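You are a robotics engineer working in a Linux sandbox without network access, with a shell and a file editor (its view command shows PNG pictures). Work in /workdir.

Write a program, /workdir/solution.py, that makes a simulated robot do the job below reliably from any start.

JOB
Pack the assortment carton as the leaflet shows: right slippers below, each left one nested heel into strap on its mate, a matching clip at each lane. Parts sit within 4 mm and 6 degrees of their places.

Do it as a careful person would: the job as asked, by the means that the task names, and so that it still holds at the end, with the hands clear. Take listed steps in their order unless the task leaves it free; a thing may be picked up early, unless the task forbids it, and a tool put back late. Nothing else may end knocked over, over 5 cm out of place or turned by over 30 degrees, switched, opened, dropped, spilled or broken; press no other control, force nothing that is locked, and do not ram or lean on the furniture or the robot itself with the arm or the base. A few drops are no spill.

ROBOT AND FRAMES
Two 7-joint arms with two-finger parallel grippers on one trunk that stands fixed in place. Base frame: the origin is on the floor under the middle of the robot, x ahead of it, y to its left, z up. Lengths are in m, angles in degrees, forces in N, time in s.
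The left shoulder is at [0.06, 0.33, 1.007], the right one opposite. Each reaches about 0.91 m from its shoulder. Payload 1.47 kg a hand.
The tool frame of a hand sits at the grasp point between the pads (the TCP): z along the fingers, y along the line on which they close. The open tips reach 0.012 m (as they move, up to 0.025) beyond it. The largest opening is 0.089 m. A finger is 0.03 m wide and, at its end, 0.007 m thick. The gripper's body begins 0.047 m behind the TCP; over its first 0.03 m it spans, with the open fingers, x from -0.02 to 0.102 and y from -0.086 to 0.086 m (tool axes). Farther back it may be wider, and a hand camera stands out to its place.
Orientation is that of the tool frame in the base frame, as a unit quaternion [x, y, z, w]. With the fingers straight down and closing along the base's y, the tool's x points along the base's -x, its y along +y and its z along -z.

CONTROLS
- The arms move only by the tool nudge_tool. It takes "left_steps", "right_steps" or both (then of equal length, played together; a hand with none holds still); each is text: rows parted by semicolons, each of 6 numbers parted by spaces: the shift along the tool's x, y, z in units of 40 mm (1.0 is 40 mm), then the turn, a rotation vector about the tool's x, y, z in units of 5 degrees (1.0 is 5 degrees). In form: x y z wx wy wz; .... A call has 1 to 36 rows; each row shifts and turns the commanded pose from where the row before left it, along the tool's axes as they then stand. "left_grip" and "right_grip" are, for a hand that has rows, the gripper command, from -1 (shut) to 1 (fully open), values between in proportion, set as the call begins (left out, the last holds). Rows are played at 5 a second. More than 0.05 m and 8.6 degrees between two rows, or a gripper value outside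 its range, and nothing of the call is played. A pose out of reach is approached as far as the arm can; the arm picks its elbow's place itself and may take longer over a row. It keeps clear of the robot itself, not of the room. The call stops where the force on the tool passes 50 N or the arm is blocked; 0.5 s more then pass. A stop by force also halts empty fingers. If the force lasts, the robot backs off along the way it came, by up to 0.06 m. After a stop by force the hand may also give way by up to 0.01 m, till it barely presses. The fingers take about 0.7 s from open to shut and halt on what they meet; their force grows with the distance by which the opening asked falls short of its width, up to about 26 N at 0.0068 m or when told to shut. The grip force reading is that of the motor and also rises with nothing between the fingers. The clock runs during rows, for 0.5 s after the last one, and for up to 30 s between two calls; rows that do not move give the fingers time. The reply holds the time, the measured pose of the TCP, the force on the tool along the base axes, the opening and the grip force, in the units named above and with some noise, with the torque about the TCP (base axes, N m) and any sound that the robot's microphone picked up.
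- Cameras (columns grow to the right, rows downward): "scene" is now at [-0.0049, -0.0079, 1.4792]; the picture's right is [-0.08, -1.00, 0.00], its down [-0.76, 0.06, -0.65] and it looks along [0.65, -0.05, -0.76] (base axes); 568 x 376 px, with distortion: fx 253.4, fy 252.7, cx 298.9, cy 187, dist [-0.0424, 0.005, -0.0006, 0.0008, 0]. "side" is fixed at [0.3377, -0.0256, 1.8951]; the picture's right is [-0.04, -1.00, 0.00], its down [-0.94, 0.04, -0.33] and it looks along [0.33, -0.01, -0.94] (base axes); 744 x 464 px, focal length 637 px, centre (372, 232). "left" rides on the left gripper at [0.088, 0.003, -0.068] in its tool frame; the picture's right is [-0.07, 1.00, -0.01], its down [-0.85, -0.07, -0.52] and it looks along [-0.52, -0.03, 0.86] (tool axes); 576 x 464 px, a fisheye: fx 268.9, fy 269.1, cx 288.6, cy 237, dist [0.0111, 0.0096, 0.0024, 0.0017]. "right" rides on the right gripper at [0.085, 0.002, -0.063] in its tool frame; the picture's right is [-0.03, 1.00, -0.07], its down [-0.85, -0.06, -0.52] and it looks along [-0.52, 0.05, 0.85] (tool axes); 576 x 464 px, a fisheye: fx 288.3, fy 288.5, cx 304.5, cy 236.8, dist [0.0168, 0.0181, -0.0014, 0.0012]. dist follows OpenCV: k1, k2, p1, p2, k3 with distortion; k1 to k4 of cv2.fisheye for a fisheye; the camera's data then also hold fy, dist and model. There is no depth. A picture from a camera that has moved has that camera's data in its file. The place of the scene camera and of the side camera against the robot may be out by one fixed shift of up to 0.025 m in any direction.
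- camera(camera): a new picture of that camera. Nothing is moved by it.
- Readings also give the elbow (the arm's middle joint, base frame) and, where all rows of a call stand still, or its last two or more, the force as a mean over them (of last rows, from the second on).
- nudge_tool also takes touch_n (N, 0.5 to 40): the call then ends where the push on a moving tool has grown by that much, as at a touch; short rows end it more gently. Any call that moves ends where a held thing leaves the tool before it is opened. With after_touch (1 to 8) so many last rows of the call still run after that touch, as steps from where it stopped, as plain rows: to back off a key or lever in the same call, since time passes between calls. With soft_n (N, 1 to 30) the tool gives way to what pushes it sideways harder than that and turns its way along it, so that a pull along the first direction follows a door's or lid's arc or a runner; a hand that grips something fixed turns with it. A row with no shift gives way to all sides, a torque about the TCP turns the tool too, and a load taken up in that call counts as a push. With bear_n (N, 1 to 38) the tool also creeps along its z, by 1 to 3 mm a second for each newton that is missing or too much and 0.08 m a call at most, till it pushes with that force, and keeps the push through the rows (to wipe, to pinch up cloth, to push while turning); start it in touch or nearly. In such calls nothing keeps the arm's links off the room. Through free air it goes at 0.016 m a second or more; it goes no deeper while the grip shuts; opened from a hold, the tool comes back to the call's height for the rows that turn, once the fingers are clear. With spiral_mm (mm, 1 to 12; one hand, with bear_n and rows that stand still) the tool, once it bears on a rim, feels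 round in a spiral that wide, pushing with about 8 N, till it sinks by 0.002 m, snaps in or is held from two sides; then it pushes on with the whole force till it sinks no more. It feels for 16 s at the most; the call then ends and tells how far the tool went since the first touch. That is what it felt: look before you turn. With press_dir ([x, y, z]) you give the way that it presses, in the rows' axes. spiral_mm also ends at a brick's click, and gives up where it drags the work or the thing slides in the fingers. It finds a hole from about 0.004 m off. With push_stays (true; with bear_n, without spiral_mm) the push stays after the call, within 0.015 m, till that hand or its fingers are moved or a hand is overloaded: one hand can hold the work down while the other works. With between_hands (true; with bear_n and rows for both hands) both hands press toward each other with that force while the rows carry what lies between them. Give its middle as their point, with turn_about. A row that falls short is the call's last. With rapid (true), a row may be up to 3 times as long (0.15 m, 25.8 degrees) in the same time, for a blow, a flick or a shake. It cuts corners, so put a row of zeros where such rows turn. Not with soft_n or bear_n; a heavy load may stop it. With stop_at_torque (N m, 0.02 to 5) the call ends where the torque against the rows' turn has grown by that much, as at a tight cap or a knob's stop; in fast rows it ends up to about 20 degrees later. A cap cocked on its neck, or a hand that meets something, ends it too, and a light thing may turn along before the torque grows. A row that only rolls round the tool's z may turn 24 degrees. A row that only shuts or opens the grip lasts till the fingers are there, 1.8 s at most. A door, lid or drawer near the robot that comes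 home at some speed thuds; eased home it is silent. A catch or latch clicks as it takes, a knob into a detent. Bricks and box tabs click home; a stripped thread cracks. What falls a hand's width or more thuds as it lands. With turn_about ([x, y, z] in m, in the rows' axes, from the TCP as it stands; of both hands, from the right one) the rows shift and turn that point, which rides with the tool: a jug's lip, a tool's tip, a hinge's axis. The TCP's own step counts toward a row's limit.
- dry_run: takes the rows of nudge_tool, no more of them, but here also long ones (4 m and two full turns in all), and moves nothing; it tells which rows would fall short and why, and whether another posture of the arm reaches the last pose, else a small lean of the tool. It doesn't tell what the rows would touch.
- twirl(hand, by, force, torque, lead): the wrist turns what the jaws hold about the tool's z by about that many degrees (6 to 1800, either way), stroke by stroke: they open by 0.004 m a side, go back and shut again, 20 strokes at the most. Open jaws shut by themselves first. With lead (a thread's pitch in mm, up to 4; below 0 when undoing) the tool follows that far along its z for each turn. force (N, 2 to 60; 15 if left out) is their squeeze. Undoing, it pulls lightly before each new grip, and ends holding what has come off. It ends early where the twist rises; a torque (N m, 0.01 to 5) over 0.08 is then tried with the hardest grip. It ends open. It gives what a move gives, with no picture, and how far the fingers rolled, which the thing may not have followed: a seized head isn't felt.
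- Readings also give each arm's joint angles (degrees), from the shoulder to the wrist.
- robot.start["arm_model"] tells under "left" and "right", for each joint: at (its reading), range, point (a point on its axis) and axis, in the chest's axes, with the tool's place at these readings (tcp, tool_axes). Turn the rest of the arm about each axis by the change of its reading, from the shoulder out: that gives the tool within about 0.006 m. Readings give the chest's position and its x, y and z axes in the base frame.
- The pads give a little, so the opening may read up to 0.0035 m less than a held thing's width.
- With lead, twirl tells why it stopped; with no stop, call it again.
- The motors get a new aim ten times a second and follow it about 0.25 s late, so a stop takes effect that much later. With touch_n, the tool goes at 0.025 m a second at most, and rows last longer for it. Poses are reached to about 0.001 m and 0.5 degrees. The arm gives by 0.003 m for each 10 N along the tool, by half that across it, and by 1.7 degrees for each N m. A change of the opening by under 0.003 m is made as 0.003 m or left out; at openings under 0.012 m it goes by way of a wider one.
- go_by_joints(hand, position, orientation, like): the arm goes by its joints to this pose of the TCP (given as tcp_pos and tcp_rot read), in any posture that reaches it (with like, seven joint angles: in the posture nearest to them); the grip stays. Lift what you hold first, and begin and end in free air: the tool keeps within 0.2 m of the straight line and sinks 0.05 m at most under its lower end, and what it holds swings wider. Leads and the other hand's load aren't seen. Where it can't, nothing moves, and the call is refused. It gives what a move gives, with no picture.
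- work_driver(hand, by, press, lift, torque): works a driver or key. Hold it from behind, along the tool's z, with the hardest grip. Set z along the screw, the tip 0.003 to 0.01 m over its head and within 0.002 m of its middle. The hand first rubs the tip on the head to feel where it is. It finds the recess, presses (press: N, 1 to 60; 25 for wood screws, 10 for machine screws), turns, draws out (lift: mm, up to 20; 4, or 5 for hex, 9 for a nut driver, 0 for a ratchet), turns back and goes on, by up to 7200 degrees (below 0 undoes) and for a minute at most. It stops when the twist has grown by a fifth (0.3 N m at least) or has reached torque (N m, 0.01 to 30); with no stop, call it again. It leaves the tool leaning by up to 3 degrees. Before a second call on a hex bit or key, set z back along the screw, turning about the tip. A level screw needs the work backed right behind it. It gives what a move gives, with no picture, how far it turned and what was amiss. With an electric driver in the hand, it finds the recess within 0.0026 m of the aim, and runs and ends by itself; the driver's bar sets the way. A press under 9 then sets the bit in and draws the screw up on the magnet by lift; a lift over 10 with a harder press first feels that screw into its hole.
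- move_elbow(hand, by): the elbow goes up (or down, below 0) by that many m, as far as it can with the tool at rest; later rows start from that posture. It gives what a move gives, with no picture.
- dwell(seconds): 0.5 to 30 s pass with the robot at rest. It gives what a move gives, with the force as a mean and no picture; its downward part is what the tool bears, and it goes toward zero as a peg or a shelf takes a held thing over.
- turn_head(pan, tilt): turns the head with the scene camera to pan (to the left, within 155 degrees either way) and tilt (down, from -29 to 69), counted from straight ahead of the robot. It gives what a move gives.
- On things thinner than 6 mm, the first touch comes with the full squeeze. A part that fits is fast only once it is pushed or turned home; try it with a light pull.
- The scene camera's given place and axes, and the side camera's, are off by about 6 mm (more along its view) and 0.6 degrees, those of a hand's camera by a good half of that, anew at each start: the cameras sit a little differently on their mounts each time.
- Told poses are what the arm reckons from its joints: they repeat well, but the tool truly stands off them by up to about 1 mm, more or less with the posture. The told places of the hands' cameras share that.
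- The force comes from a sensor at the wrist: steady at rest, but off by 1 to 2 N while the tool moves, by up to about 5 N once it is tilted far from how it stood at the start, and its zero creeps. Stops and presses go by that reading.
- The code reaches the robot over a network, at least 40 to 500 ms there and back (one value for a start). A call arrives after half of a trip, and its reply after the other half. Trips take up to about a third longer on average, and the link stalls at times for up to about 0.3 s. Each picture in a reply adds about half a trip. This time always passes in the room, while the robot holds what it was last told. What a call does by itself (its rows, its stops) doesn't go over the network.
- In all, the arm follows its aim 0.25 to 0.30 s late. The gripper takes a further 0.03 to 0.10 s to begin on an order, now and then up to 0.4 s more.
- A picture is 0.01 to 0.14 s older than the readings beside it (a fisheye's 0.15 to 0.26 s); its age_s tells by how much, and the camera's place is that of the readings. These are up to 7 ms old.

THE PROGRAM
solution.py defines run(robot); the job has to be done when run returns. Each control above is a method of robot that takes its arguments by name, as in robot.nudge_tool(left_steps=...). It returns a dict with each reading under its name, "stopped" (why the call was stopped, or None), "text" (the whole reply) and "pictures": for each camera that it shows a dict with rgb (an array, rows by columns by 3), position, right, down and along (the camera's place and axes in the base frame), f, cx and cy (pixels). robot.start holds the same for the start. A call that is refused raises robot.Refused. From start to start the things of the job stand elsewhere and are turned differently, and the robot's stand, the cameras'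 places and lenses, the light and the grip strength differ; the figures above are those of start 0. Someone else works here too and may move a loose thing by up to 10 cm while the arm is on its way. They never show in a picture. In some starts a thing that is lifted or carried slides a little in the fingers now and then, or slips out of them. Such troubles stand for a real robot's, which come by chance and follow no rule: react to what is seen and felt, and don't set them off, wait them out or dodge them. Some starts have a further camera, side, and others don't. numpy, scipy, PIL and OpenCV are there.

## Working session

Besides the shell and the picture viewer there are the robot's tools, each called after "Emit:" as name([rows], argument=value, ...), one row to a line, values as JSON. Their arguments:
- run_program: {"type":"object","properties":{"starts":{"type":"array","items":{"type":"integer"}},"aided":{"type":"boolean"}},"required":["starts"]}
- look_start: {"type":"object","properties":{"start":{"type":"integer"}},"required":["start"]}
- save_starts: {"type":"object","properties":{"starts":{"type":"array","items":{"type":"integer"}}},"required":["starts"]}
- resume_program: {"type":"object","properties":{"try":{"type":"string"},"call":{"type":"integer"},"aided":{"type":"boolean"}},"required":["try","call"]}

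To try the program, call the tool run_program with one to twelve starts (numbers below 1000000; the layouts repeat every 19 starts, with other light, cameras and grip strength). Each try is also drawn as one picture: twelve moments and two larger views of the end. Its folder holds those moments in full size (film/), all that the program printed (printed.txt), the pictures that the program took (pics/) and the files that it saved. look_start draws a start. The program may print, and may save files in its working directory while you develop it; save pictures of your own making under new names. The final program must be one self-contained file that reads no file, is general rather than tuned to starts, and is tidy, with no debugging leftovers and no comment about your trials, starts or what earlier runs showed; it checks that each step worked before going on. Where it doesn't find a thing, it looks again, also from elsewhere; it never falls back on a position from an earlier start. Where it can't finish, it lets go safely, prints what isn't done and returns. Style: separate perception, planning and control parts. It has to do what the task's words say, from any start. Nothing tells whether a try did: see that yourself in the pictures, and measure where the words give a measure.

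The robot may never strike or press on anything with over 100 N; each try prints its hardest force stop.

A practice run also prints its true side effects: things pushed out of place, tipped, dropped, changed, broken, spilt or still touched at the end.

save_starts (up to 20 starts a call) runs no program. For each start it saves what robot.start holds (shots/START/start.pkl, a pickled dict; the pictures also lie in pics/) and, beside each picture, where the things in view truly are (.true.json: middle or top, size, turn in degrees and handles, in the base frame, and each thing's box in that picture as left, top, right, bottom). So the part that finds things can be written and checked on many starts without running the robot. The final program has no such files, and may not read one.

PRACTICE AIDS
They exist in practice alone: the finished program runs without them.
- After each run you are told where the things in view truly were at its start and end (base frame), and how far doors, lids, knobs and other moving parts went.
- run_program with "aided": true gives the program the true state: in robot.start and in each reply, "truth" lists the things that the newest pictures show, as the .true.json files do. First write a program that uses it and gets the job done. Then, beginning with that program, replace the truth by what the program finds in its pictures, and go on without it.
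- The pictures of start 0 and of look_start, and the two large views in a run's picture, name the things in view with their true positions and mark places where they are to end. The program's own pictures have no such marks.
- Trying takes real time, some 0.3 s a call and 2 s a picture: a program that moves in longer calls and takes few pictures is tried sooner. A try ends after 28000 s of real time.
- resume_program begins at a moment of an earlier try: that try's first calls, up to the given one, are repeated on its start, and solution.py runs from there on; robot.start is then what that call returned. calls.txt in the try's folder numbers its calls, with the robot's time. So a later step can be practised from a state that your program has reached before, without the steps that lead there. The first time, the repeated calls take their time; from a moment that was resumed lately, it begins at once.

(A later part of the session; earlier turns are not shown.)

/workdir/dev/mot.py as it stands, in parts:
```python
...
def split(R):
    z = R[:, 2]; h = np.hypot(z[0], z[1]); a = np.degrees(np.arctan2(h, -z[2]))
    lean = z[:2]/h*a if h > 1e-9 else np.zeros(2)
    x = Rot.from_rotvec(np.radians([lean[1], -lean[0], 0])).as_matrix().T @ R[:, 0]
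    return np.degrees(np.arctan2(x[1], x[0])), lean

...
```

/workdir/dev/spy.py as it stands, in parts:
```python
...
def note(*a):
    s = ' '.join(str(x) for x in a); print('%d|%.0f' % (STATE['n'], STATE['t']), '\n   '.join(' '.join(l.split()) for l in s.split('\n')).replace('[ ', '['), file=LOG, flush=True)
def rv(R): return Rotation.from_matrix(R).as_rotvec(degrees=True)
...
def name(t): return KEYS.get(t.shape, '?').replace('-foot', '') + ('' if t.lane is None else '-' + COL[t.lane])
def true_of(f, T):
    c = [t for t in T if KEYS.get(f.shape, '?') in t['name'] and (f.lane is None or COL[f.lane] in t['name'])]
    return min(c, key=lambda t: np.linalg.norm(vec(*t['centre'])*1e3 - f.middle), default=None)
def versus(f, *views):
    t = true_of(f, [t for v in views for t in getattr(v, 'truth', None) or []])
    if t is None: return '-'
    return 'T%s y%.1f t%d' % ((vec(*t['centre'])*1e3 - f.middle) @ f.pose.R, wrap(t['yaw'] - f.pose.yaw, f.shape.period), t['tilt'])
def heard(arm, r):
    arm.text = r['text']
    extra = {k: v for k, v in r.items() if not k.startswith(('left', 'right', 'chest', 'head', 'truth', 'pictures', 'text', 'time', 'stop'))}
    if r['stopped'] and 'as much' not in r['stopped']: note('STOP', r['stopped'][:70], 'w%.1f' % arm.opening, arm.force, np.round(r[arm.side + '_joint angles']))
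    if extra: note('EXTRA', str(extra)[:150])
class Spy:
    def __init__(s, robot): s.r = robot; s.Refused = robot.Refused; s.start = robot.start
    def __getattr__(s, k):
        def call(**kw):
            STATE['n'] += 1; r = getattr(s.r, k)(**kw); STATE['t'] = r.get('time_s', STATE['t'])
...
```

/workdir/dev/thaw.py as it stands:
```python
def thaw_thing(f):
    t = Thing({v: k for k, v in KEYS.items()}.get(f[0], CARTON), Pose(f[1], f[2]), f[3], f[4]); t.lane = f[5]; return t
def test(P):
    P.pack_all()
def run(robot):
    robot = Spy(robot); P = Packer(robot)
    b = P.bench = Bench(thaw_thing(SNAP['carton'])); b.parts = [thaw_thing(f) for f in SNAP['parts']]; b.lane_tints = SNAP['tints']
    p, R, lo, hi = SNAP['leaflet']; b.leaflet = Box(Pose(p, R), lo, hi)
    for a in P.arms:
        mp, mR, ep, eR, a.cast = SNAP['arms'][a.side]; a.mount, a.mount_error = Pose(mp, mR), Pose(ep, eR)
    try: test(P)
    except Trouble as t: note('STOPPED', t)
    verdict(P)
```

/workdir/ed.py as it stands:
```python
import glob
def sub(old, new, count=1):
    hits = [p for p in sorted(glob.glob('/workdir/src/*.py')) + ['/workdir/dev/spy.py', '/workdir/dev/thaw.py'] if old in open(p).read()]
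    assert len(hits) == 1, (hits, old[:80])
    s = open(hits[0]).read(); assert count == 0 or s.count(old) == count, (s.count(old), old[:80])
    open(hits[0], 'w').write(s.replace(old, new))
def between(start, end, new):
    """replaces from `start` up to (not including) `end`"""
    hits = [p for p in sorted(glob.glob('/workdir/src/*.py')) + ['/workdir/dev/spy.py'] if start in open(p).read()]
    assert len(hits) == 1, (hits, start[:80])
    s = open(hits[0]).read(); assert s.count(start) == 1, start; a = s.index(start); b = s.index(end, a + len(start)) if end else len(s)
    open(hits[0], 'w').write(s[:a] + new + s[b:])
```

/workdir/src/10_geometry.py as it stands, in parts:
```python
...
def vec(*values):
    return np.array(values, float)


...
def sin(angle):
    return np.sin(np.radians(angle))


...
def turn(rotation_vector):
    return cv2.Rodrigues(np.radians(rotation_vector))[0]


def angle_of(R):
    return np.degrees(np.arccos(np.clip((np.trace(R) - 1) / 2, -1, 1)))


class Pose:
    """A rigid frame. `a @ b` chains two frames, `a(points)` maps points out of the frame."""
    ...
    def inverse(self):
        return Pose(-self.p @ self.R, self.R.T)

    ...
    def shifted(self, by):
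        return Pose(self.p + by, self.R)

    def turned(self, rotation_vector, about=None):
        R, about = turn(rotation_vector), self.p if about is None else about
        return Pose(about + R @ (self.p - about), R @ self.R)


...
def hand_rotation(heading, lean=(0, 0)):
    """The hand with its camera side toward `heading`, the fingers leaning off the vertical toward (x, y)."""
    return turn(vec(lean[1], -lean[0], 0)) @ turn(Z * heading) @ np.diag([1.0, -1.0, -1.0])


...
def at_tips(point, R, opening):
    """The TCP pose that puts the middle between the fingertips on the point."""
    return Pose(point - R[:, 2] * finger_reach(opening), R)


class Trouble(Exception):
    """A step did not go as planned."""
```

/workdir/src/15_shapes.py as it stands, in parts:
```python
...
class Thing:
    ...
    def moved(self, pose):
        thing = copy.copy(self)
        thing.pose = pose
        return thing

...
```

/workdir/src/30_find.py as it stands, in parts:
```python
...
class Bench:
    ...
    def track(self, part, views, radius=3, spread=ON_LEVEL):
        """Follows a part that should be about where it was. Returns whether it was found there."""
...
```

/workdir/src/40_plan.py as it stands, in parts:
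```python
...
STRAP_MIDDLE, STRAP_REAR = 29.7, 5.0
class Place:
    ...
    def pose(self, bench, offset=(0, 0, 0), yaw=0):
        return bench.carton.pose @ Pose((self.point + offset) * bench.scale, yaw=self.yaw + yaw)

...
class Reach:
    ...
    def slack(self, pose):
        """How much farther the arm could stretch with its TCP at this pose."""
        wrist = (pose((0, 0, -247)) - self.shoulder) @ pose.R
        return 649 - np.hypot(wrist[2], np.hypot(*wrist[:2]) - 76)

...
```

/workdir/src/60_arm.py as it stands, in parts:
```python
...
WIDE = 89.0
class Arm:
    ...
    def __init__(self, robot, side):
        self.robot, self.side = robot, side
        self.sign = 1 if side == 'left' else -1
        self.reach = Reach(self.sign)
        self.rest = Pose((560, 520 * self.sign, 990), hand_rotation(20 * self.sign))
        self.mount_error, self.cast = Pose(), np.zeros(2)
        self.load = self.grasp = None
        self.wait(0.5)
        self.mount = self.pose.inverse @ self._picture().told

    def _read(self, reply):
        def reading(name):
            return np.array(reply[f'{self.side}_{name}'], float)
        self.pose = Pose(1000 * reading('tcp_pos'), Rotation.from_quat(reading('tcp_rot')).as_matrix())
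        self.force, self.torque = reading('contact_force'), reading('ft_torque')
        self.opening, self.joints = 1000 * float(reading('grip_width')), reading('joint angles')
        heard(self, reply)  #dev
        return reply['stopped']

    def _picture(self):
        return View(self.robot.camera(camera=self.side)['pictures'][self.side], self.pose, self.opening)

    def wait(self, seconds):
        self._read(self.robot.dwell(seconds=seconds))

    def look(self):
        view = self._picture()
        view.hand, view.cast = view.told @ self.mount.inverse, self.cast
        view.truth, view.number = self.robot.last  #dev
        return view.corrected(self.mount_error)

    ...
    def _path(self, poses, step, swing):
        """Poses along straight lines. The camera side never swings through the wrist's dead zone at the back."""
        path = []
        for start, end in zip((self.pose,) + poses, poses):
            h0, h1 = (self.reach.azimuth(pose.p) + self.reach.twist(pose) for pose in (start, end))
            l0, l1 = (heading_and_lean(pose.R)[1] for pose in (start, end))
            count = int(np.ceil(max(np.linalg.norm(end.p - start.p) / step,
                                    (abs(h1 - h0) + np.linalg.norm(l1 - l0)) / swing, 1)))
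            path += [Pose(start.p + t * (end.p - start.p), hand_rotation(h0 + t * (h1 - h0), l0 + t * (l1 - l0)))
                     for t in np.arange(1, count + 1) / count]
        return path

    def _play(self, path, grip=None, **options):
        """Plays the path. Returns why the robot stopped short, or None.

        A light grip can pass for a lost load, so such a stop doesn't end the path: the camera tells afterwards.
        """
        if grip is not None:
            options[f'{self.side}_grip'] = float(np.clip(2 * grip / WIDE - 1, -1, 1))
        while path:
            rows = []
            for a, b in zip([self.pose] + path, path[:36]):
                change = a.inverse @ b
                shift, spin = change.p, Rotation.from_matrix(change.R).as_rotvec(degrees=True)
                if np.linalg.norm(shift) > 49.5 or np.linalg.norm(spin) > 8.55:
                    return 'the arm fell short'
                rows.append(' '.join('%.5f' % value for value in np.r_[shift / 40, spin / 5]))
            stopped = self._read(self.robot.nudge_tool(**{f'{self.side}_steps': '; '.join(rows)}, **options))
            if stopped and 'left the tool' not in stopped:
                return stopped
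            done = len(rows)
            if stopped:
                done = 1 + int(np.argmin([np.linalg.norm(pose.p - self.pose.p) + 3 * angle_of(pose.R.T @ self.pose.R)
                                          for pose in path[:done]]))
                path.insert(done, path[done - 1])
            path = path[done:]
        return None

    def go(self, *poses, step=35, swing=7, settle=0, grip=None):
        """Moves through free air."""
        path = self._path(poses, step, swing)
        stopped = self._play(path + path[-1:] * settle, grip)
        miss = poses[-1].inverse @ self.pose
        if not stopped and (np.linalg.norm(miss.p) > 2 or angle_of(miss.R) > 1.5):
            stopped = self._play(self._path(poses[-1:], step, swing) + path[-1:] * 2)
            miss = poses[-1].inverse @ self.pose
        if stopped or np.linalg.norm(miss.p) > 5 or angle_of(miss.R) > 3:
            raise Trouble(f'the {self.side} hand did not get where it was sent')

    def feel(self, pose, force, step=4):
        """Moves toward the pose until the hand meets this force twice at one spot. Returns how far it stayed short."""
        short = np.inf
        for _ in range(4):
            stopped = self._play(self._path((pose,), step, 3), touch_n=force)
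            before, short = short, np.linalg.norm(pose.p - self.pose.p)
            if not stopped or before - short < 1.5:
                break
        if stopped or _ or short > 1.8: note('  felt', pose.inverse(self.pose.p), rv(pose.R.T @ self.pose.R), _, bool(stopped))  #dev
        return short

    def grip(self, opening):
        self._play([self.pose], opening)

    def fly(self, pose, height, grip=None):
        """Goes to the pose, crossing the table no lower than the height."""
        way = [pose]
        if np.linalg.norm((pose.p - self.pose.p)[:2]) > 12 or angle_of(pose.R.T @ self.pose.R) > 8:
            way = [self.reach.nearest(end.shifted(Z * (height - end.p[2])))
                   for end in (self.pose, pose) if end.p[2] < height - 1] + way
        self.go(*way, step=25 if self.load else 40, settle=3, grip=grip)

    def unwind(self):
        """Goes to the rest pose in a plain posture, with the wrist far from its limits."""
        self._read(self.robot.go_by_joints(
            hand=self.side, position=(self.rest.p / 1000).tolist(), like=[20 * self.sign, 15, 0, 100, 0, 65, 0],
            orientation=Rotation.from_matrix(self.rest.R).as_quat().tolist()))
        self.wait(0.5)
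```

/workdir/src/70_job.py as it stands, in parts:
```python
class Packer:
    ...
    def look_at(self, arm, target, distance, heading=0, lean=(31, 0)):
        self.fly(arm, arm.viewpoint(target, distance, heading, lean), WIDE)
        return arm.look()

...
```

```bash
cd /workdir && ./lg 19 150 | sed -n '/right slipper of lane 1/,$p' | grep -v '^ [a-z]*-[a-z]* \|carton\|^ piece\|^ div' | head -75
```

```text
176|360 == right slipper of lane 1
176|360 carry left last lean 15 cost 15 [-20. 110. 4.] -90
178|364 track right-pink 0.83 [0.7 0.2 0. ] T[-0.7 -0.9 0.3] y0.5 t0
181|371 grip w48.8 [-5. 73. 3. 38. -4. 55. 4.] twist 3 slack 5
185|380 load right-pink w48.0 m0.70 [2.2 -1.1 0.6] [4.9 2.9 0. ] assumed T[1. -0.2 0.8] y1.1 t1 seen T[-1.1 0.9 0. ] y0.9 t1
187|386 felt [0.4 -1.3 -2. ] [0.2 -0.5 -0.1] 0 False
193|396 track right-pink 0.71 [-1.3 3.9 -0. ] T[-0.8 -1.7 0.6] y0.0 t0
193|396 at [-48.9 1.4 -0. ] 1.4
203|413 track right-pink 0.67 [1.5 2.8 -0. ] T[-0.7 -1.6 0.5] y-0.3 t0
203|413 at [2.8 -1.5 -0. ] 0.6
203|413 carry left staged lean 25 cost 38 [-60. -43. 61.] 0
205|420 track right-pink 0.71 [0.8 -0.6 -0. ] T[-1.4 -1. 0.5] y-0.2 t0
208|428 grip w57.2 [2. 75. 36. 39. -12. 64. -75.] twist -69 slack 7
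209|429 STOP stopped in row 1 (left hand): the held thing left the tool; the comman w48.0 [0.3 -0.1 -0.2] [2. 74. 36. 40. -12. 64. -75.]
213|437 load right-pink w48.0 m0.68 [1.7 1.2 -3.4] [1.7 0.4 3. ] assumed T[1.1 0.1 -1. ] y3.6 t1 seen T[-0.7 -1. 2.4] y0.5 t1
221|447 track right-pink 0.85 [-0.3 -0. 0. ] T[-0.8 -0.8 0.8] y0.5 t0
221|447 at [-93.1 -152.9 57. ] 90.8
221|447 carry left last lean 0 cost 0 [-20. 110. 4.] -90
223|450 track right-pink 0.80 [-0.6 0.1 0. ] T[-0.2 -0.9 0.8] y0.4 t0
226|457 grip w48.8 [30. 54. 8. 59. -7. 68. 37.] twist 34 slack 32
230|464 load right-pink w48.4 m0.75 [-0.4 -0.7 -3. ] [0.8 2.3 -0.1] assumed T[-0. -1.5 1.1] y0.4 t0 seen T[0.3 -0.7 4.2] y0.5 t0
238|480 track right-pink 0.72 [1.2 0.3 -0. ] T[-0.2 -1.2 0.6] y-0.1 t0
238|480 at [-52.5 -1.2 -0. ] 0.5
238|480 == right slipper of lane 2
238|480 carry right staged lean 15 cost 19 [-60. -43. 61.] 0
241|489 track right-green 0.78 [0.7 0.6 -0. ] T[0.2 -0.9 0.4] y0.5 t0
244|496 grip w48.4 [-12. 70. 7. 43. -0. 54. -24.] twist 22 slack 10
248|505 load right-green w48.0 m0.72 [-0.2 0. -1.4] [0.6 1. 0.8] assumed T[-0.6 -0.5 0.5] y1.3 t1 seen T[-0.5 -0.5 1.9] y0.4 t1
256|514 track right-green 0.77 [0.2 0.1 -0. ] T[0.1 -0.6 0.9] y0.4 t0
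256|514 at [-92.6 -79.3 57. ] 90.0
256|514 carry right last lean 0 cost 0 [-20. 37. 4.] -90
258|518 track right-green 0.79 [-0.1 0.1 0. ] T[0.2 -0.7 0.9] y0.6 t0
261|525 grip w48.0 [25. 39. 1. 84. -1. 57. 27.] twist -27 slack 91
265|532 load right-green w48.0 m0.75 [-0.9 -0.7 -2. ] [0.5 2.8 0. ] assumed T[0.1 -2.1 1.8] y1.0 t1 seen T[0.9 -1.4 3.8] y1.0 t1
266|534 felt [2.3 1.9 -2.9] [0.3 -0.9 -0. ] 0 False
273|548 track right-green 0.68 [0.8 0.2 -0. ] T[-0.8 -1.9 0.7] y-0.4 t0
273|548 at [-52.6 -0.8 -0. ] 0.8
283|566 track right-green 0.65 [0.8 2.3 -0. ] T[-0. -0.9 0.5] y0.4 t0
283|566 at [2.3 -0.8 -0. ] 0.1
283|566 == right slipper of lane 3
283|566 carry right last lean 0 cost 0 [-20. -37. 4.] -90
285|571 track right-blue 0.73 [-0.1 0.2 -0. ] T[0.2 -2.4 0.4] y0.1 t0
288|579 grip w57.6 [-17. 59. 0. 59. -0. 62. -15.] twist 15 slack 31
289|580 STOP stopped in row 1 (right hand): the held thing left the tool; the comma w48.8 [-0.3 0. -0.6] [-17. 58. 0. 59. -0. 62. -15.]
293|589 load right-blue w48.4 m0.79 [1.3 -0. -3.1] [0.5 -3. 1. ] assumed T[-0. -2.1 0.1] y0.6 t1 seen T[-1.1 -2. 3.3] y-0.4 t1
301|604 track right-blue 0.69 [-1.9 0.2 -0. ] T[-0.4 -1. 0.7] y0.1 t0
301|604 at [-52.6 1.9 -0. ] -0.7
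303|611 felt [1.5 -1.4 -0.8] [0. 0.2 0.1] 0 False
311|622 track right-blue 0.71 [0.4 1.3 -0. ] T[-0.1 -0.9 0.7] y0.2 t0
311|622 at [1.3 -0.4 -0. ] 0.2
311|622 == right slipper of lane 4
311|622 carry right last lean 0 cost 0 [-20. -110. 4.] -90
313|626 track right-white 0.78 [-0. 0.2 -0. ] T[-0.5 0.2 0.4] y-0.0 t0
316|633 grip w48.8 [-4. 36. -5. 99. 5. 45. 0.] twist -4 slack 139
320|641 load right-white w48.0 m0.77 [-1. -0.7 -2.5] [0.6 3.2 -0.1] assumed T[-0.3 -1.6 0.8] y0.4 t1 seen T[0.5 -0.9 3.4] y0.5 t1
328|656 track right-white 0.68 [1.5 0.9 -0. ] T[-0.6 -1.6 0.7] y0.1 t0
328|656 at [-51.9 -1.5 -0. ] 0.4
338|674 track right-white 0.72 [1.4 1.4 -0. ] T[-0.9 -1.1 0.6] y0.0 t0
338|674 at [1.4 -1.4 -0. ] 0.4
338|674 == left slipper of lane 1
338|674 carry left last lean 0 cost 6 [-33. 110. 21.] 90
341|681 track left-pink 0.80 [0.1 0.8 -0. ] T[0.4 -1.8 0.4] y-0.2 t0
344|689 grip w48.4 [10. 56. -12. 66. 12. 60. -13.] twist -7 slack 46
348|696 load left-pink w48.0 m0.70 [1.5 -0.1 -4. ] [0.6 -3. 0.4] assumed T[-0.5 -1.7 0.2] y-0.5 t1 seen T[-1.8 -1.6 4.3] y-0.9 t1
350|701 STOP stopped in row 14 (left hand): the held thing left the tool; the comma w48.0 [-0.8 -0.3 1.4] [20. 43. 5. 78. 2. 66. -69.]
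352|703 felt [0.2 0.6 0. ] [-0.1 -0. -0.1] 1 False
356|709 felt [0.3 -2.2 -11.1] [-0.9 -0. -0.1] 2 True
356|709 TROUBLE the slipper met something on its way in
357|709 VERDICT FAIL 111.75 real 471s
```

```bash
cd /workdir && for s in 3 4; do ./lg $s 150 | sed -n '/right slipper of lane 1/,$p' | grep -v '^ [a-z]*-[a-z]* \|carton\|^ piece\|^ div\|survey' | head -42; done
```

```text
178|372 == right slipper of lane 1
178|372 carry right last lean 5 cost 7 [-30. 108. 4.] -90
182|380 track right-pink 0.79 [0.3 -0. 0. ] T[0.8 -1.2 -0. ] y-0.3 t0
185|388 grip w47.9 [-19. 31. -1. 107. 1. 37. -8.] twist 7 slack 166
186|389 STOP stopped in row 1 (right hand): the held thing left the tool; the comma w47.9 [0.7 -0.3 -0.3] [-20. 31. -1. 107. 2. 37. -8.]
190|399 load right-pink w47.3 m0.76 [1. -0.4 -2.9] [0.6 -2.3 1.2] assumed T[-0. -1.5 0.6] y1.1 t2 seen T[-0.9 -1.1 3.5] y-0.1 t2
198|415 track right-pink 0.66 [-4.3 1.2 -0. ] T[0.2 -0.9 0.1] y-0.0 t0
198|415 at [-61.6 4.4 -0. ] -1.0
210|440 track right-pink 0.62 [-5.3 -0. -0. ] T[0.1 -1.1 -0. ] y-0.2 t0
210|440 at [-0. 5.4 -0. ] -3.9
210|440 carry right staged lean 30 cost 96 [-59. 42. 60.] 180
215|454 track right-pink 0.73 [-0.7 0.2 -0. ] T[0.9 -1.3 -0. ] y0.4 t0
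218|462 grip w48.8 [18. 68. 4. 46. 28. 54. -75.] twist 53 slack 14
220|465 STOP stopped in row 4 (right hand): the held thing left the tool; the comma w47.6 [0.3 -0.3 -0.7] [18. 63. 4. 44. 27. 60. -71.]
223|471 load right-pink w47.6 m0.58 [-2. -0.1 -2.4] [0.9 -1.3 -1.3] assumed T[-0.8 0.4 -8.5] y-1.1 t7 seen T[1. 0.5 -6.1] y0.2 t7
226|475 felt [0.9 0.2 -1.8] [0.4 -0.1 -0.2] 1 False
232|482 track right-pink 0.84 [0.9 1.2 0. ] T[-0.1 -0.5 -0.1] y0.1 t0
232|482 at [-93.7 -68.5 57. ] -90.0
232|482 unwind right [93. 29. -63. 127. -5. 5. 52.]
236|492 carry left last lean 0 cost 2 [-30. 108. 4.] -90
238|497 track right-pink 0.81 [-0.3 0.3 -0. ] T[0.2 -0.8 -0. ] y0.1 t0
241|504 grip w48.5 [44. 55. -16. 55. 13. 71. 24.] twist 30 slack 24
245|512 load right-pink w47.6 m0.77 [1.7 -0.8 -3.4] [0.8 -5. 0.9] assumed T[1. -0.8 0.4] y0.3 t0 seen T[-0.3 0.1 3.9] y-0.6 t0
246|514 felt [0.2 -2.3 0.4] [-0.6 -0.4 -0.3] 0 False
247|515 felt [6.4 -3.4 -72.2] [-0.6 -0.4 -0.3] 0 False
247|515 TROUBLE the part met something on its way down
248|515 VERDICT FAIL 123.36 real 354s
176|439 == right slipper of lane 1
176|439 carry left last lean 0 cost 0 [-20. 109. 4.] -90
178|444 track right-pink 0.81 [-0.6 0.1 -0. ] T[-0.1 -1.1 -0.2] y-0.1 t0
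181|453 grip w48.1 [-4. 55. 4. 64. -4. 61. -14.] twist -15 slack 42
185|462 load right-pink w47.5 m0.78 [1.3 -1. -2.8] [0.5 -3.8 1.3] assumed T[0.3 -1. -0.9] y0.6 t0 seen T[-0.9 -0. 1.9] y-0.7 t0
193|481 track right-pink 0.69 [-2.1 1.1 -0. ] T[1.2 -1.3 -0.4] y-0.4 t0
193|481 at [-51.7 2.2 -0. ] -0.9
203|503 track right-pink 0.68 [0.8 2. -0. ] T[0.4 -0.5 -0.5] y-0.2 t0
203|503 at [2. -0.8 -0. ] 0.9
203|503 == right slipper of lane 2
203|503 carry right staged lean 35 cost 39 [-59. -42. 60.] 0
206|514 track right-green 0.79 [-0.1 -0.8 0. ] T[-0.7 -1.3 -0.3] y0.6 t0
209|523 grip w44.0 [-13. 72. 16. 48. 9. 33. -42.] twist 27 slack 16
210|524 STOP stopped in row 1 (right hand): the held thing left the tool; the comma w48.1 [-0.1 -0.7 -0.3] [-12. 71. 16. 47. 9. 33. -41.]
214|534 load right-green w48.1 m0.72 [1.6 0.9 1.3] [1.7 0.3 2.1] assumed T[0.8 -0.5 2. ] y2.5 t1 seen T[-0.8 -1.4 0.7] y0.5 t1
222|547 track right-green 0.84 [-0.9 -0.7 -0. ] T[0.7 -1.8 -0.4] y-0.4 t0
222|547 at [-93.7 -80.2 57. ] 90.1
222|547 unwind right [87. 19. -62. 130. -46. 6. 76.]
225|558 carry left last lean 0 cost 2 [-30. 36. 4.] -90
227|562 track right-green 0.78 [-0.3 0. 0. ] T[1. -1.9 -0.4] y-0.4 t0
230|571 grip w46.7 [34. 50. -3. 63. 2. 67. 33.] twist 33 slack 39
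231|573 STOP stopped in row 5 (left hand): the held thing left the tool; the comman w45.1 [0.1 -0.3 0.2] [34. 49. -2. 61. 2. 70. 33.]
235|581 load right-green w48.1 m0.33 [-0.4 -0.4 1.7] [6.7 0.8 0.8] assumed T[78.4 -33.9 -29.3] y91.5 t0 seen T[78.7 -38. -25.7] y90.7 t0
235|581 TROUBLE the part has slipped out of the fingers
254|627 TROUBLE the part was not found
272|681 TROUBLE the part was not found
290|735 == right slipper of lane 3
290|735 carry left staged lean 45 cost 45 [-59. -30. 60.] 180
292|750 track right-blue 0.84 [-0.1 0.4 0. ] T[-1. -0.7 -0.3] y-0.2 t0
295|759 grip w48.3 [-10. 80. 20. 41. -8. 18. -17.] twist -11 slack 10
298|769 STOP stopped in row 26 (left hand): the held thing left the tool; the comma w47.3 [0.3 -2. -1.3] [78. 45. -47. 99. -13. 15. 64.]
301|773 load right-blue w47.3 m0.75 [-1.9 0.4 3. ] [-6.3 -3. 3.4] assumed T[-2.7 -1.1 0.1] y3.8 t9 seen T[-1.1 -1.2 -3. ] y0.3 t9
303|777 felt [10.2 3.1 -4. ] [3.7 -1.2 1. ] 1 True
305|780 felt [29.3 6.4 -21.7] [2.4 -0.3 0.6] 1 True
305|780 TROUBLE the part met something on its way down
306|780 VERDICT FAIL 127.02 real 529s
```

```bash
cd /workdir && cat > /tmp/t.py <<'EOF'
def truepose(P,part,view):
    t=true_of(part,view.truth or [])
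    if t is None: return None,None
    return t, Pose(vec(*t['centre'])*1e3,yaw=t['yaw'])@Pose((0,1,-23*P.bench.scale))
def test(P):
    b=P.bench; arm=P.arms[1]; s=b.scale
    part=[p for p in b.parts if name(p)=='right-blue'][0]; home=Pose((620,275,b.table),yaw=0)
    for roll,pitch,hold in itertools.product((0,40),(19,10,0),(49,47,44,0)):
        def local():
            rise=15*sin(roll)
            R=turn(-Y*roll)@turn(-X*pitch)@hand_rotation(0)
            if roll: R=turn(-X*pitch)@turn(-Y*roll)@hand_rotation(0)
            tips=vec(11*min(1,roll/25),STRAP_MIDDLE*s-(20-31*sin(pitch))*np.tan(np.radians(pitch)),16.5*s+rise+31*sin(pitch))
            return at_tips(tips,R,48)
        g=local()
        P.fly(arm,(part.pose@g).shifted(Z*90),WIDE)
        if not b.track(part,[arm.look()],8): 
            v=P.look_at(arm,part.pose.p,300); t,pose=truepose(P,part,v)
            if t is None or t['tilt']>5: note('lost',t); return
            part.pose=pose; part.pose.p[2]=b.table; P.fly(arm,(part.pose@g).shifted(Z*90),WIDE); b.track(part,[arm.look()],3)
        hand=part.pose@g
        arm.go(hand@Pose(-Z*50),grip=62*s,settle=3); arm.feel(hand,4); W=[]
        def w():
            r=arm.robot.dwell(seconds=0.5); arm._read(r); W.append('%.1f/%.0f'%(arm.opening,r['left_grasp_force']))
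        arm.grip(54*s); arm.grip(hold*s); W.append('%.1f'%arm.opening); w(); w()
        up=(home@g).shifted(Z*25)
        arm.go(hand.shifted(Z*25),step=6); w()
        arm.go(up.shifted(Z*30),up,up.shifted(Z*30),up,up.turned(Z*25),up.turned(-Z*25),up,step=45,swing=8.4); arm.wait(5); w()
        v=arm.look(); note('R',roll,pitch,hold,*W,versus(part.moved(v.hand@g.inverse),v))
        arm.feel(home@g,4); arm.grip(64*s); arm.wait(0.5); arm.go(arm.pose@Pose(-Z*50),step=12)
        v=arm.look(); t,pose=truepose(P,part,v)
        if pose: part.pose=pose; part.pose.p[2]=b.table
verdict=lambda P:None
EOF
./resume runs/013_start17 56 /tmp/t.py
```

```text
1499 solution.py
```

Emit:
resume_program(try="runs/013_start17", call=56, aided=true)

```text
start 17: the program ran to its end; ended at 498 s after 229 calls; force stops 0; side effects: lane blue right is still touched; picture: runs/016_start17/film.png
truly, at the start (base frame, m): slotted end piece middle [0.683, -0.298, 0.758], turned -5.0 degrees; slotted end piece middle [0.682, -0.341, 0.758], turned -2.0 degrees; card divider middle [0.711, 0.133, 0.768], turned 167.0 degrees; card divider middle [0.705, 0.108, 0.768], turned 167.0 degrees; card divider middle [0.699, 0.082, 0.768], turned 167.0 degrees; small pink right-foot slipper middle [0.625, -0.524, 0.758], turned 162.0 degrees; small pink left-foot slipper middle [0.842, 0.273, 0.758], turned 6.0 degrees; pink size clip middle [0.573, -0.397, 0.747], turned 175.0 degrees; small green right-foot slipper middle [0.93, 0.251, 0.758], turned 14.0 degrees; small green left-foot slipper middle [0.524, -0.501, 0.758], turned 7.0 degrees; green size clip middle [0.676, -0.407, 0.747], turned 159.0 degrees; small blue right-foot slipper middle [0.608,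 0.266, 0.758], turned -5.0 degrees; small blue left-foot slipper middle [0.714, -0.555, 0.758], turned -178.0 degrees; blue size clip middle [0.631, -0.383, 0.747], turned 171.0 degrees; small white right-foot slipper middle [0.886, -0.467, 0.758], turned -27.0 degrees; small white left-foot slipper middle [0.729, 0.257, 0.758], turned 14.0 degrees
truly, at the end (base frame, m): slotted end piece middle [0.683, -0.298, 0.758], turned -5.0 degrees; slotted end piece middle [0.682, -0.341, 0.758], turned -2.0 degrees; card divider middle [0.711, 0.133, 0.768], turned 167.0 degrees; card divider middle [0.705, 0.108, 0.768], turned 167.0 degrees; card divider middle [0.699, 0.082, 0.768], turned 167.0 degrees; small pink right-foot slipper middle [0.625, -0.524, 0.758], turned 162.0 degrees; small pink left-foot slipper middle [0.842, 0.273, 0.758], turned 6.0 degrees; pink size clip middle [0.573, -0.397, 0.747], turned 175.0 degrees; small green right-foot slipper middle [0.93, 0.251, 0.758], turned 14.0 degrees; small green left-foot slipper middle [0.524, -0.501, 0.758], turned 7.0 degrees; green size clip middle [0.676, -0.407, 0.747], turned 159.0 degrees; small blue right-foot slipper middle [0.624, 0.282, 0.809], turned 3.0 degrees; small blue left-foot slipper middle [0.714, -0.555, 0.758], turned -178.0 degrees; blue size clip middle [0.631, -0.383, 0.747], turned 171.0 degrees; small white right-foot slipper middle [0.886, -0.467, 0.758], turned -27.0 degrees; small white left-foot slipper middle [0.729, 0.257, 0.758], turned 14.0 degrees
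```

```bash
cd /workdir && ./lg 17 130 | grep -v 'track' | sed 's/stopped in row [0-9]* (left hand): the held thing//'
```

```text
75|145 R 0 19 49 49.6 48.8/2 48.8/2 48.8/2 48.8/2 T[0.8 -2.4 0.7] y1.0 t2
94|178 R 0 19 47 49.2 48.0/3 48.0/2 48.0/2 48.0/3 T[0.4 -3.4 -0.7] y1.2 t2
113|210 R 0 19 44 47.2 45.6/5 45.6/4 45.6/5 45.6/4 T[0.8 -2.4 0.6] y1.2 t2
115|214 felt [-0.4 0.3 -0.2] [-0.1 0.1 0.2] 1 False
133|246 R 0 19 0 39.2 37.2/23 37.2/22 37.2/23 37.2/22 T[0.7 -2.7 1.1] y1.8 t6
135|249 felt [0.4 0.5 -1. ] [-0.2 -0.2 -0.2] 1 False
153|280 R 0 10 49 49.6 48.8/2 48.8/1 48.8/2 48.8/1 T[0.8 -2.1 -0.1] y1.0 t1
172|312 R 0 10 47 48.8 48.0/3 47.6/3 47.6/1 47.6/2 T[0.5 -1.5 0.5] y1.0 t1
191|345 R 0 10 44 46.0 45.6/4 45.6/4 45.2/3 45.2/4 T[1. -2.4 -0.6] y1.2 t1
193|348 felt [0.6 0.3 -1.4] [-0.1 0.1 -0.2] 1 False
211|379 R 0 10 0 39.2 36.8/22 36.0/26 36.0/25 36.0/25 T[0.8 -2.6 0.9] y1.7 t3
221|393 felt [0.3 0.2 -23.8] [0.2 -0.2 0.2] 1 True
231|411 R 0 0 49 48.4 48.0/0 48.0/1 48.0/0 48.0/0 T[36.9 36.4 -24.3] y-2.3 t0
233|414 felt [0.9 0.4 -17.4] [0. 0.2 0.3] 1 True
251|444 R 0 0 47 48.0 47.2/2 46.8/1 46.8/1 46.8/2 T[-0.2 -1.4 0.3] y1.1 t0
270|475 R 0 0 44 46.4 44.8/3 44.8/3 44.8/3 44.8/3 T[1.1 -0.9 -0.4] y1.3 t0
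285|498 STOPPED the left hand did not get where it was sent
```

```bash
cd /workdir && ./lg 17 130 | sed -n '/^211/,/^231/p'; python - <<'EOF'
from ed import *
sub("    if extra: note('EXTRA', str(extra)[:150])\n", """    if extra: note('EXTRA', str(extra)[:150])
    odd = [l for l in r['text'].split('\\n') if l.strip() and not l.startswith(('left_', 'right_', 'chest', 'head', 'time_s')) and l != r['stopped'] and 'as much as' not in l and 'left the tool' not in l]
    if odd: note('TEXT', ' / '.join(odd)[:300], arm.joints.round())
""")
sub("""            raise Trouble(f'the {self.side} hand did not get where it was sent')""", """            note('MISS', stopped, miss.p, rv(miss.R), self.joints.round())  #dev
            raise Trouble(f'the {self.side} hand did not get where it was sent')""")
s=open('/tmp/t.py').read()
s=s.replace("itertools.product((0,40),(19,10,0),(49,47,44,0))","[(0,0,41),(0,0,0),(0,-8,44),(0,5,0)]+list(itertools.product((40,),(15,8,0),(46,42,0)))")
s=s.replace("step=45,swing=8.4","step=35,swing=7,settle=2")
open('/tmp/t.py','w').write(s)
EOF
./resume runs/013_start17 56 /tmp/t.py
```

```text
211|379 R 0 10 0 39.2 36.8/22 36.0/26 36.0/25 36.0/25 T[0.8 -2.6 0.9] y1.7 t3
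218|388 track right-blue 0.78 [0.5 0.5 0. ] T[-0.5 -1.5 0.5] y0.7 t0
221|393 felt [0.3 0.2 -23.8] [0.2 -0.2 0.2] 1 True
231|411 R 0 0 49 48.4 48.0/0 48.0/1 48.0/0 48.0/0 T[36.9 36.4 -24.3] y-2.3 t0
1502 solution.py
```

Emit:
resume_program(try="runs/013_start17", call=56, aided=true)

```text
start 17: the program ran to its end; ended at 168 s after 34 calls; force stops 0; side effects: lane blue right is still touched; picture: runs/017_start17/film.png
truly, at the start (base frame, m): slotted end piece middle [0.683, -0.298, 0.758], turned -5.0 degrees; slotted end piece middle [0.682, -0.341, 0.758], turned -2.0 degrees; card divider middle [0.711, 0.133, 0.768], turned 167.0 degrees; card divider middle [0.705, 0.108, 0.768], turned 167.0 degrees; card divider middle [0.699, 0.082, 0.768], turned 167.0 degrees; small pink right-foot slipper middle [0.625, -0.524, 0.758], turned 162.0 degrees; small pink left-foot slipper middle [0.842, 0.273, 0.758], turned 6.0 degrees; pink size clip middle [0.573, -0.397, 0.747], turned 175.0 degrees; small green right-foot slipper middle [0.93, 0.251, 0.758], turned 14.0 degrees; small green left-foot slipper middle [0.524, -0.501, 0.758], turned 7.0 degrees; green size clip middle [0.676, -0.407, 0.747], turned 159.0 degrees; small blue right-foot slipper middle [0.608, 0.266, 0.758], turned -5.0 degrees; small blue left-foot slipper middle [0.714, -0.555, 0.758], turned -178.0 degrees; blue size clip middle [0.631, -0.383, 0.747], turned 171.0 degrees; small white right-foot slipper middle [0.886, -0.467, 0.758], turned -27.0 degrees; small white left-foot slipper middle [0.729, 0.257, 0.758], turned 14.0 degrees
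truly, at the end (base frame, m): slotted end piece middle [0.683, -0.298, 0.758], turned -5.0 degrees; slotted end piece middle [0.682, -0.341, 0.758], turned -2.0 degrees; card divider middle [0.711, 0.133, 0.768], turned 167.0 degrees; card divider middle [0.705, 0.108, 0.768], turned 167.0 degrees; card divider middle [0.699, 0.082, 0.768], turned 167.0 degrees; small pink right-foot slipper middle [0.625, -0.524, 0.758], turned 162.0 degrees; small pink left-foot slipper middle [0.842, 0.273, 0.758], turned 6.0 degrees; pink size clip middle [0.573, -0.397, 0.747], turned 175.0 degrees; small green right-foot slipper middle [0.93, 0.251, 0.758], turned 14.0 degrees; small green left-foot slipper middle [0.524, -0.501, 0.758], turned 7.0 degrees; green size clip middle [0.676, -0.407, 0.747], turned 159.0 degrees; small blue right-foot slipper middle [0.625, 0.281, 0.809], turned 4.0 degrees; small blue left-foot slipper middle [0.714, -0.555, 0.758], turned -178.0 degrees; blue size clip middle [0.631, -0.383, 0.747], turned 171.0 degrees; small white right-foot slipper middle [0.886, -0.467, 0.758], turned -27.0 degrees; small white left-foot slipper middle [0.729, 0.257, 0.758], turned 14.0 degrees
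```

```bash
cd /workdir && ./lg 17 230 | grep -v 'track' | sed 's/stopped in row [0-9]* (left hand): the held thing//' | head -50
```

```text
61|118 TEXT right joints allow a turn about the tool's z of: [210.0, -170.0] [8. 14. -32. 98. 8. 70. -6.]
62|120 TEXT left joints allow a turn about the tool's z of: [210.0, -180.0] [-31. 27. 39. 105. -20. 55. 12.]
64|122 TEXT left joints allow a turn about the tool's z of: [210.0, -180.0] [-30. 31. 38. 107. -24. 50. 15.]
65|126 TEXT left joints allow a turn about the tool's z of: [210.0, -210.0] [-27. 36. 34. 108. -29. 44. 18.]
66|127 TEXT left joints allow a turn about the tool's z of: [210.0, -210.0] [-27. 36. 34. 108. -28. 44. 17.]
67|128 TEXT left joints allow a turn about the tool's z of: [210.0, -210.0] [-27. 36. 34. 108. -29. 45. 18.]
70|132 TEXT left joints allow a turn about the tool's z of: [210.0, -210.0] [-29. 33. 36. 108. -26. 46. 16.]
72|138 TEXT left joints allow a turn about the tool's z of: [210.0, -210.0] [-28. 35. 34. 105. -26. 48. 19.]
75|145 R 0 0 41 43.6 43.2/5 42.8/5 42.8/5 42.8/4 T[0.7 -1.5 -1.5] y1.4 t1
76|148 TEXT left joints allow a turn about the tool's z of: [210.0, -210.0] [-26. 37. 32. 105. -27. 46. 21.]
77|149 TEXT left joints allow a turn about the tool's z of: [210.0, -210.0] [-26. 37. 32. 105. -27. 45. 21.]
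79|152 TEXT left joints allow a turn about the tool's z of: [210.0, -170.0] [-29. 32. 36. 104. -24. 51. 19.]
81|154 TEXT left joints allow a turn about the tool's z of: [210.0, -170.0] [-30. 28. 38. 103. -21. 55. 18.]
83|156 TEXT left joints allow a turn about the tool's z of: [220.0, -170.0] [-28. 32. 35. 104. -23. 51. 20.]
84|159 TEXT left joints allow a turn about the tool's z of: [220.0, -200.0] [-27. 38. 33. 105. -28. 45. 23.]
85|160 TEXT left joints allow a turn about the tool's z of: [220.0, -200.0] [-27. 38. 33. 105. -28. 45. 23.]
86|162 TEXT left joints allow a turn about the tool's z of: [220.0, -200.0] [-27. 38. 33. 105. -28. 46. 23.]
89|167 TEXT left joints allow a turn about the tool's z of: [220.0, -200.0] [-28. 34. 34. 105. -27. 48. 22.]
90|168 TEXT left joints allow a turn about the tool's z of: [220.0, -200.0] [-28. 35. 35. 104. -26. 49. 21.]
90|168 MISS None [3.4 -0.3 -5.6] [-0.2 0.1 0. ] [-28. 35. 35. 104. -26. 49. 21.]
90|168 STOPPED the left hand did not get where it was sent
```

```bash
cd /workdir && cp /tmp/t.py /tmp/grip.py && python - <<'EOF'
from ed import *
sub("and 'as much as' not in l", "and 'joints allow' not in l and 'as much as' not in l")
EOF
cat > /tmp/t.py <<'EOF'
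def test(P):
    arm=P.arms[1]; A=Pose((560,330,900),hand_rotation(0)); B=Pose((620,100,950),hand_rotation(60))
    def e(p): return '%s%s'%(arm.pose.p-p.p, rv(arm.pose.R@p.R.T))
    arm.fly(A,900); arm.wait(2); note('0',e(A))
    for settle in (0,3):
      for mode in ('dwell','zero'):
        for T in (B,A):
            path=arm._path((T,),40,7); arm._play(path+path[-1:]*settle); out=[e(T)]
            if mode=='zero': arm._play([arm.pose]); out.append(e(T))
            for k in range(2): arm.wait(0.5); out.append(e(T))
            arm.wait(2); note(settle,mode,*out,e(T))
    F=Pose((830,330,900),hand_rotation(0))
    for opt in ({},{'touch_n':8}):
        arm._play(arm._path((F,),20,7),**opt); note('far',e(F),arm.reach.slack(arm.pose)); arm.wait(1)
        arm._play(arm._path((A,),20,7)); arm.wait(1); note('back',e(A))
verdict=lambda P:None
EOF
./resume runs/013_start17 56 /tmp/t.py
```

```text
1485 solution.py
```

Emit:
resume_program(try="runs/013_start17", call=56)

```text
start 17: the program ran to its end; ended at 212 s after 50 calls; force stops 0; side effects: none; picture: runs/018_start17/film.png
truly, at the start (base frame, m): slotted end piece middle [0.683, -0.298, 0.758], turned -5.0 degrees; slotted end piece middle [0.682, -0.341, 0.758], turned -2.0 degrees; card divider middle [0.711, 0.133, 0.768], turned 167.0 degrees; card divider middle [0.705, 0.108, 0.768], turned 167.0 degrees; card divider middle [0.699, 0.082, 0.768], turned 167.0 degrees; small pink right-foot slipper middle [0.625, -0.524, 0.758], turned 162.0 degrees; small pink left-foot slipper middle [0.842, 0.273, 0.758], turned 6.0 degrees; pink size clip middle [0.573, -0.397, 0.747], turned 175.0 degrees; small green right-foot slipper middle [0.93, 0.251, 0.758], turned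 14.0 degrees; small green left-foot slipper middle [0.524, -0.501, 0.758], turned 7.0 degrees; green size clip middle [0.676, -0.407, 0.747], turned 159.0 degrees; small blue right-foot slipper middle [0.608, 0.266, 0.758], turned -5.0 degrees; small blue left-foot slipper middle [0.714, -0.555, 0.758], turned -178.0 degrees; blue size clip middle [0.631, -0.383, 0.747], turned 171.0 degrees; small white right-foot slipper middle [0.886, -0.467, 0.758], turned -27.0 degrees; small white left-foot slipper middle [0.729, 0.257, 0.758], turned 14.0 degrees
truly, at the end (base frame, m): slotted end piece middle [0.683, -0.298, 0.758], turned -5.0 degrees; slotted end piece middle [0.682, -0.341, 0.758], turned -2.0 degrees; card divider middle [0.711, 0.133, 0.768], turned 167.0 degrees; card divider middle [0.705, 0.108, 0.768], turned 167.0 degrees; card divider middle [0.699, 0.082, 0.768], turned 167.0 degrees; small pink right-foot slipper middle [0.625, -0.524, 0.758], turned 162.0 degrees; small pink left-foot slipper middle [0.842, 0.273, 0.758], turned 6.0 degrees; pink size clip middle [0.573, -0.397, 0.747], turned 175.0 degrees; small green right-foot slipper middle [0.93, 0.251, 0.758], turned 14.0 degrees; small green left-foot slipper middle [0.524, -0.501, 0.758], turned 7.0 degrees; green size clip middle [0.676, -0.407, 0.747], turned 159.0 degrees; small blue right-foot slipper middle [0.608, 0.266, 0.758], turned -5.0 degrees; small blue left-foot slipper middle [0.714, -0.555, 0.758], turned -178.0 degrees; blue size clip middle [0.631, -0.383, 0.747], turned 171.0 degrees; small white right-foot slipper middle [0.886, -0.467, 0.758], turned -27.0 degrees; small white left-foot slipper middle [0.729, 0.257, 0.758], turned 14.0 degrees
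```

```bash
cd /workdir && ./lg 17 260 | head -30
```

```text
62|121 0 [-0.2 0.4 -0.5][0.1 0.1 -0.2]
66|128 0 dwell [1.2 -0.4 1. ][-0.1 0.1 -0.2] [0.7 0.5 0.9][-0.1 0.1 0.2] [0.7 0.5 0.9][-0.1 0.1 0.2] [0.7 0.5 0.9][-0.1 0.1 0.2]
70|136 0 dwell [0.5 -0.9 -0.4][-0.3 -0.2 0. ] [0.6 -0.5 -0.4][-0.2 -0.2 0.2] [0.6 -0.5 -0.4][-0.2 -0.2 0.2] [0.6 -0.5 -0.4][-0.2 -0.2 0.2]
75|144 0 zero [0.3 1. 0.3][0.4 0.2 0. ] [-0.7 0.2 -0.6][0.4 0.2 -0.3] [-0.7 0.2 -0.6][0.4 0.2 -0.3] [-0.7 0.3 -0.6][0.4 0.2 -0.3] [-0.7 0.2 -0.6][0.4 0.2 -0.3]
80|153 0 zero [0.2 -0.5 -1.2][-0.5 -0.3 0.1] [0.3 -0.3 -1.2][-0.3 -0.2 0.3] [0.3 -0.3 -1.2][-0.3 -0.2 0.3] [0.3 -0.3 -1.2][-0.3 -0.2 0.3] [0.3 -0.3 -1.2][-0.3 -0.2 0.3]
84|161 3 dwell [-1.1 -0.5 -0.3][-0.2 0.1 -0.5] [-1.1 -0.5 -0.2][-0.2 0.1 -0.5] [-1.1 -0.5 -0.2][-0.2 0.1 -0.5] [-1.1 -0.5 -0.2][-0.2 0.1 -0.5]
88|169 3 dwell [-0.6 -0.1 1.1][0. 0.1 0.3] [-0.6 -0.1 1. ][0. 0.1 0.3] [-0.6 -0.1 1. ][0. 0.1 0.3] [-0.6 -0.1 1. ][0. 0.1 0.3]
93|178 3 zero [-0.9 -0.1 -0.9][0.3 -0.1 0. ] [-0.9 -0.1 -1. ][0.3 -0.1 -0.1] [-0.9 -0.1 -1. ][0.3 -0.1 -0.1] [-0.9 -0.1 -1. ][0.3 -0.1 -0.1] [-0.9 -0.1 -0.9][0.3 -0.1 -0.1]
98|187 3 zero [0.3 -0.3 -0.5][0. -0.1 -0.2] [0.3 -0.2 -0.5][0. -0.1 -0.2] [0.3 -0.2 -0.5][0. -0.1 -0.2] [0.3 -0.2 -0.5][0. -0.1 -0.2] [0.3 -0.2 -0.5][0. -0.1 -0.2]
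99|190 TEXT left hand out of reach, approached as far as the arm can: row 11 (row 11: the arm is stretched; short by 0.004 m and 0.0 degrees) [-7. 67. 29. 27. -27. 90. 6.]
99|190 far [-61. 1.6 -1.5][0. 0. 0.1] 1.0235069189000114
102|196 back [-0.1 0.1 0.6][-0.1 -0.1 0.1]
103|206 TEXT left hand out of reach, approached as far as the arm can: row 11 (row 11: the arm is stretched; short by 0.003 m and 0.0 degrees) [-4. 70. 26. 21. -25. 92. 5.]
103|206 far [-61.1 0.9 -0.3][0.3 0.1 0.2] 0.34779308230554307
106|212 back [0. 0. -0.2][0.2 0.1 0. ]
```

```bash
cd /workdir && python - <<'EOF'
from ed import *
sub("""        heard(self, reply)  #dev
        return reply['stopped']
""", """        heard(self, reply)  #dev
        stopped = reply['stopped'] or ('it fell short' if 'out of reach' in reply['text'] else None)
        if stopped or self.aim is None:
            self.aim = self.pose
        return stopped
""")
sub("        self.load = self.grasp = None\n", "        self.load = self.grasp = self.aim = None\n")
sub("for start, end in zip((self.pose,) + poses, poses):", "for start, end in zip((self.aim,) + poses, poses):")
between("        while path:\n            rows = []", "    def feel(self", '''        while path:
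            rows = []
            for pose in path[:36]:
                change, self.aim = self.aim.inverse @ pose, pose
                spin = Rotation.from_matrix(change.R).as_rotvec(degrees=True)
                rows.append(' '.join('%.5f' % value for value in np.r_[change.p / 40, spin / 5]))
            stopped = self._read(self.robot.nudge_tool(**{f'{self.side}_steps': '; '.join(rows)}, **options))
            if not stopped:
                path = path[36:]
            elif 'left the tool' in stopped:
                gaps = [np.linalg.norm(pose.p - self.pose.p) + 3 * angle_of(pose.R.T @ self.pose.R) for pose in path]
                ahead = min(np.argmin(gaps[:36]) + 1, len(path) - 1)
                path = self._path((path[ahead],), 25, 7) + path[ahead + 1:]
            else:
                return stopped
        return None

    def go(self, *poses, step=35, swing=7, settle=0, grip=None):
        """Moves through free air."""
        path = self._path(poses, step, swing)
        stopped = self._play(path + path[-1:] * settle, grip)
        if stopped or np.linalg.norm(self.pose.p - poses[-1].p) > (2 if settle else 4): note('MISS', stopped, poses[-1].inverse(self.pose.p), self.joints.round())  #dev
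        if stopped:
            raise Trouble(f'the {self.side} hand did not get where it was sent')

''')
sub("self._play([self.pose], opening)", "self._play([self.aim], opening)")
sub("""as_quat().tolist()))
        self.wait(0.5)
""", """as_quat().tolist()))
        self.wait(0.5)
        self.aim = self.pose
        note('unwound', self.rest.inverse(self.pose.p), self.joints.round())  #dev
""")
EOF
./resume runs/013_start17 56 /tmp/grip.py
```

```text
1501 solution.py
```

Emit:
resume_program(try="runs/013_start17", call=56, aided=true)

```text
start 17: the program ran to its end; ended at 588 s after 261 calls; force stops 0; side effects: none; picture: runs/019_start17/film.png
truly, at the start (base frame, m): slotted end piece middle [0.683, -0.298, 0.758], turned -5.0 degrees; slotted end piece middle [0.682, -0.341, 0.758], turned -2.0 degrees; card divider middle [0.711, 0.133, 0.768], turned 167.0 degrees; card divider middle [0.705, 0.108, 0.768], turned 167.0 degrees; card divider middle [0.699, 0.082, 0.768], turned 167.0 degrees; small pink right-foot slipper middle [0.625, -0.524, 0.758], turned 162.0 degrees; small pink left-foot slipper middle [0.842, 0.273, 0.758], turned 6.0 degrees; pink size clip middle [0.573, -0.397, 0.747], turned 175.0 degrees; small green right-foot slipper middle [0.93, 0.251, 0.758], turned 14.0 degrees; small green left-foot slipper middle [0.524, -0.501, 0.758], turned 7.0 degrees; green size clip middle [0.676, -0.407, 0.747], turned 159.0 degrees; small blue right-foot slipper middle [0.608, 0.266, 0.758], turned -5.0 degrees; small blue left-foot slipper middle [0.714, -0.555, 0.758], turned -178.0 degrees; blue size clip middle [0.631, -0.383, 0.747], turned 171.0 degrees; small white right-foot slipper middle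 [0.886, -0.467, 0.758], turned -27.0 degrees; small white left-foot slipper middle [0.729, 0.257, 0.758], turned 14.0 degrees
truly, at the end (base frame, m): slotted end piece middle [0.683, -0.298, 0.758], turned -5.0 degrees; slotted end piece middle [0.682, -0.341, 0.758], turned -2.0 degrees; card divider middle [0.711, 0.133, 0.768], turned 167.0 degrees; card divider middle [0.705, 0.108, 0.768], turned 167.0 degrees; card divider middle [0.699, 0.082, 0.768], turned 167.0 degrees; small pink right-foot slipper middle [0.625, -0.524, 0.758], turned 162.0 degrees; small pink left-foot slipper middle [0.842, 0.273, 0.758], turned 6.0 degrees; pink size clip middle [0.573, -0.397, 0.747], turned 175.0 degrees; small green right-foot slipper middle [0.93, 0.251, 0.758], turned 14.0 degrees; small green left-foot slipper middle [0.524, -0.501, 0.758], turned 7.0 degrees; green size clip middle [0.676, -0.407, 0.747], turned 159.0 degrees; small blue right-foot slipper middle [0.622, 0.274, 0.758], turned 1.0 degrees; small blue left-foot slipper middle [0.714, -0.555, 0.758], turned -178.0 degrees; blue size clip middle [0.631, -0.383, 0.747], turned 171.0 degrees; small white right-foot slipper middle [0.886, -0.467, 0.758], turned -27.0 degrees; small white left-foot slipper middle [0.729, 0.257, 0.758], turned 14.0 degrees
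```

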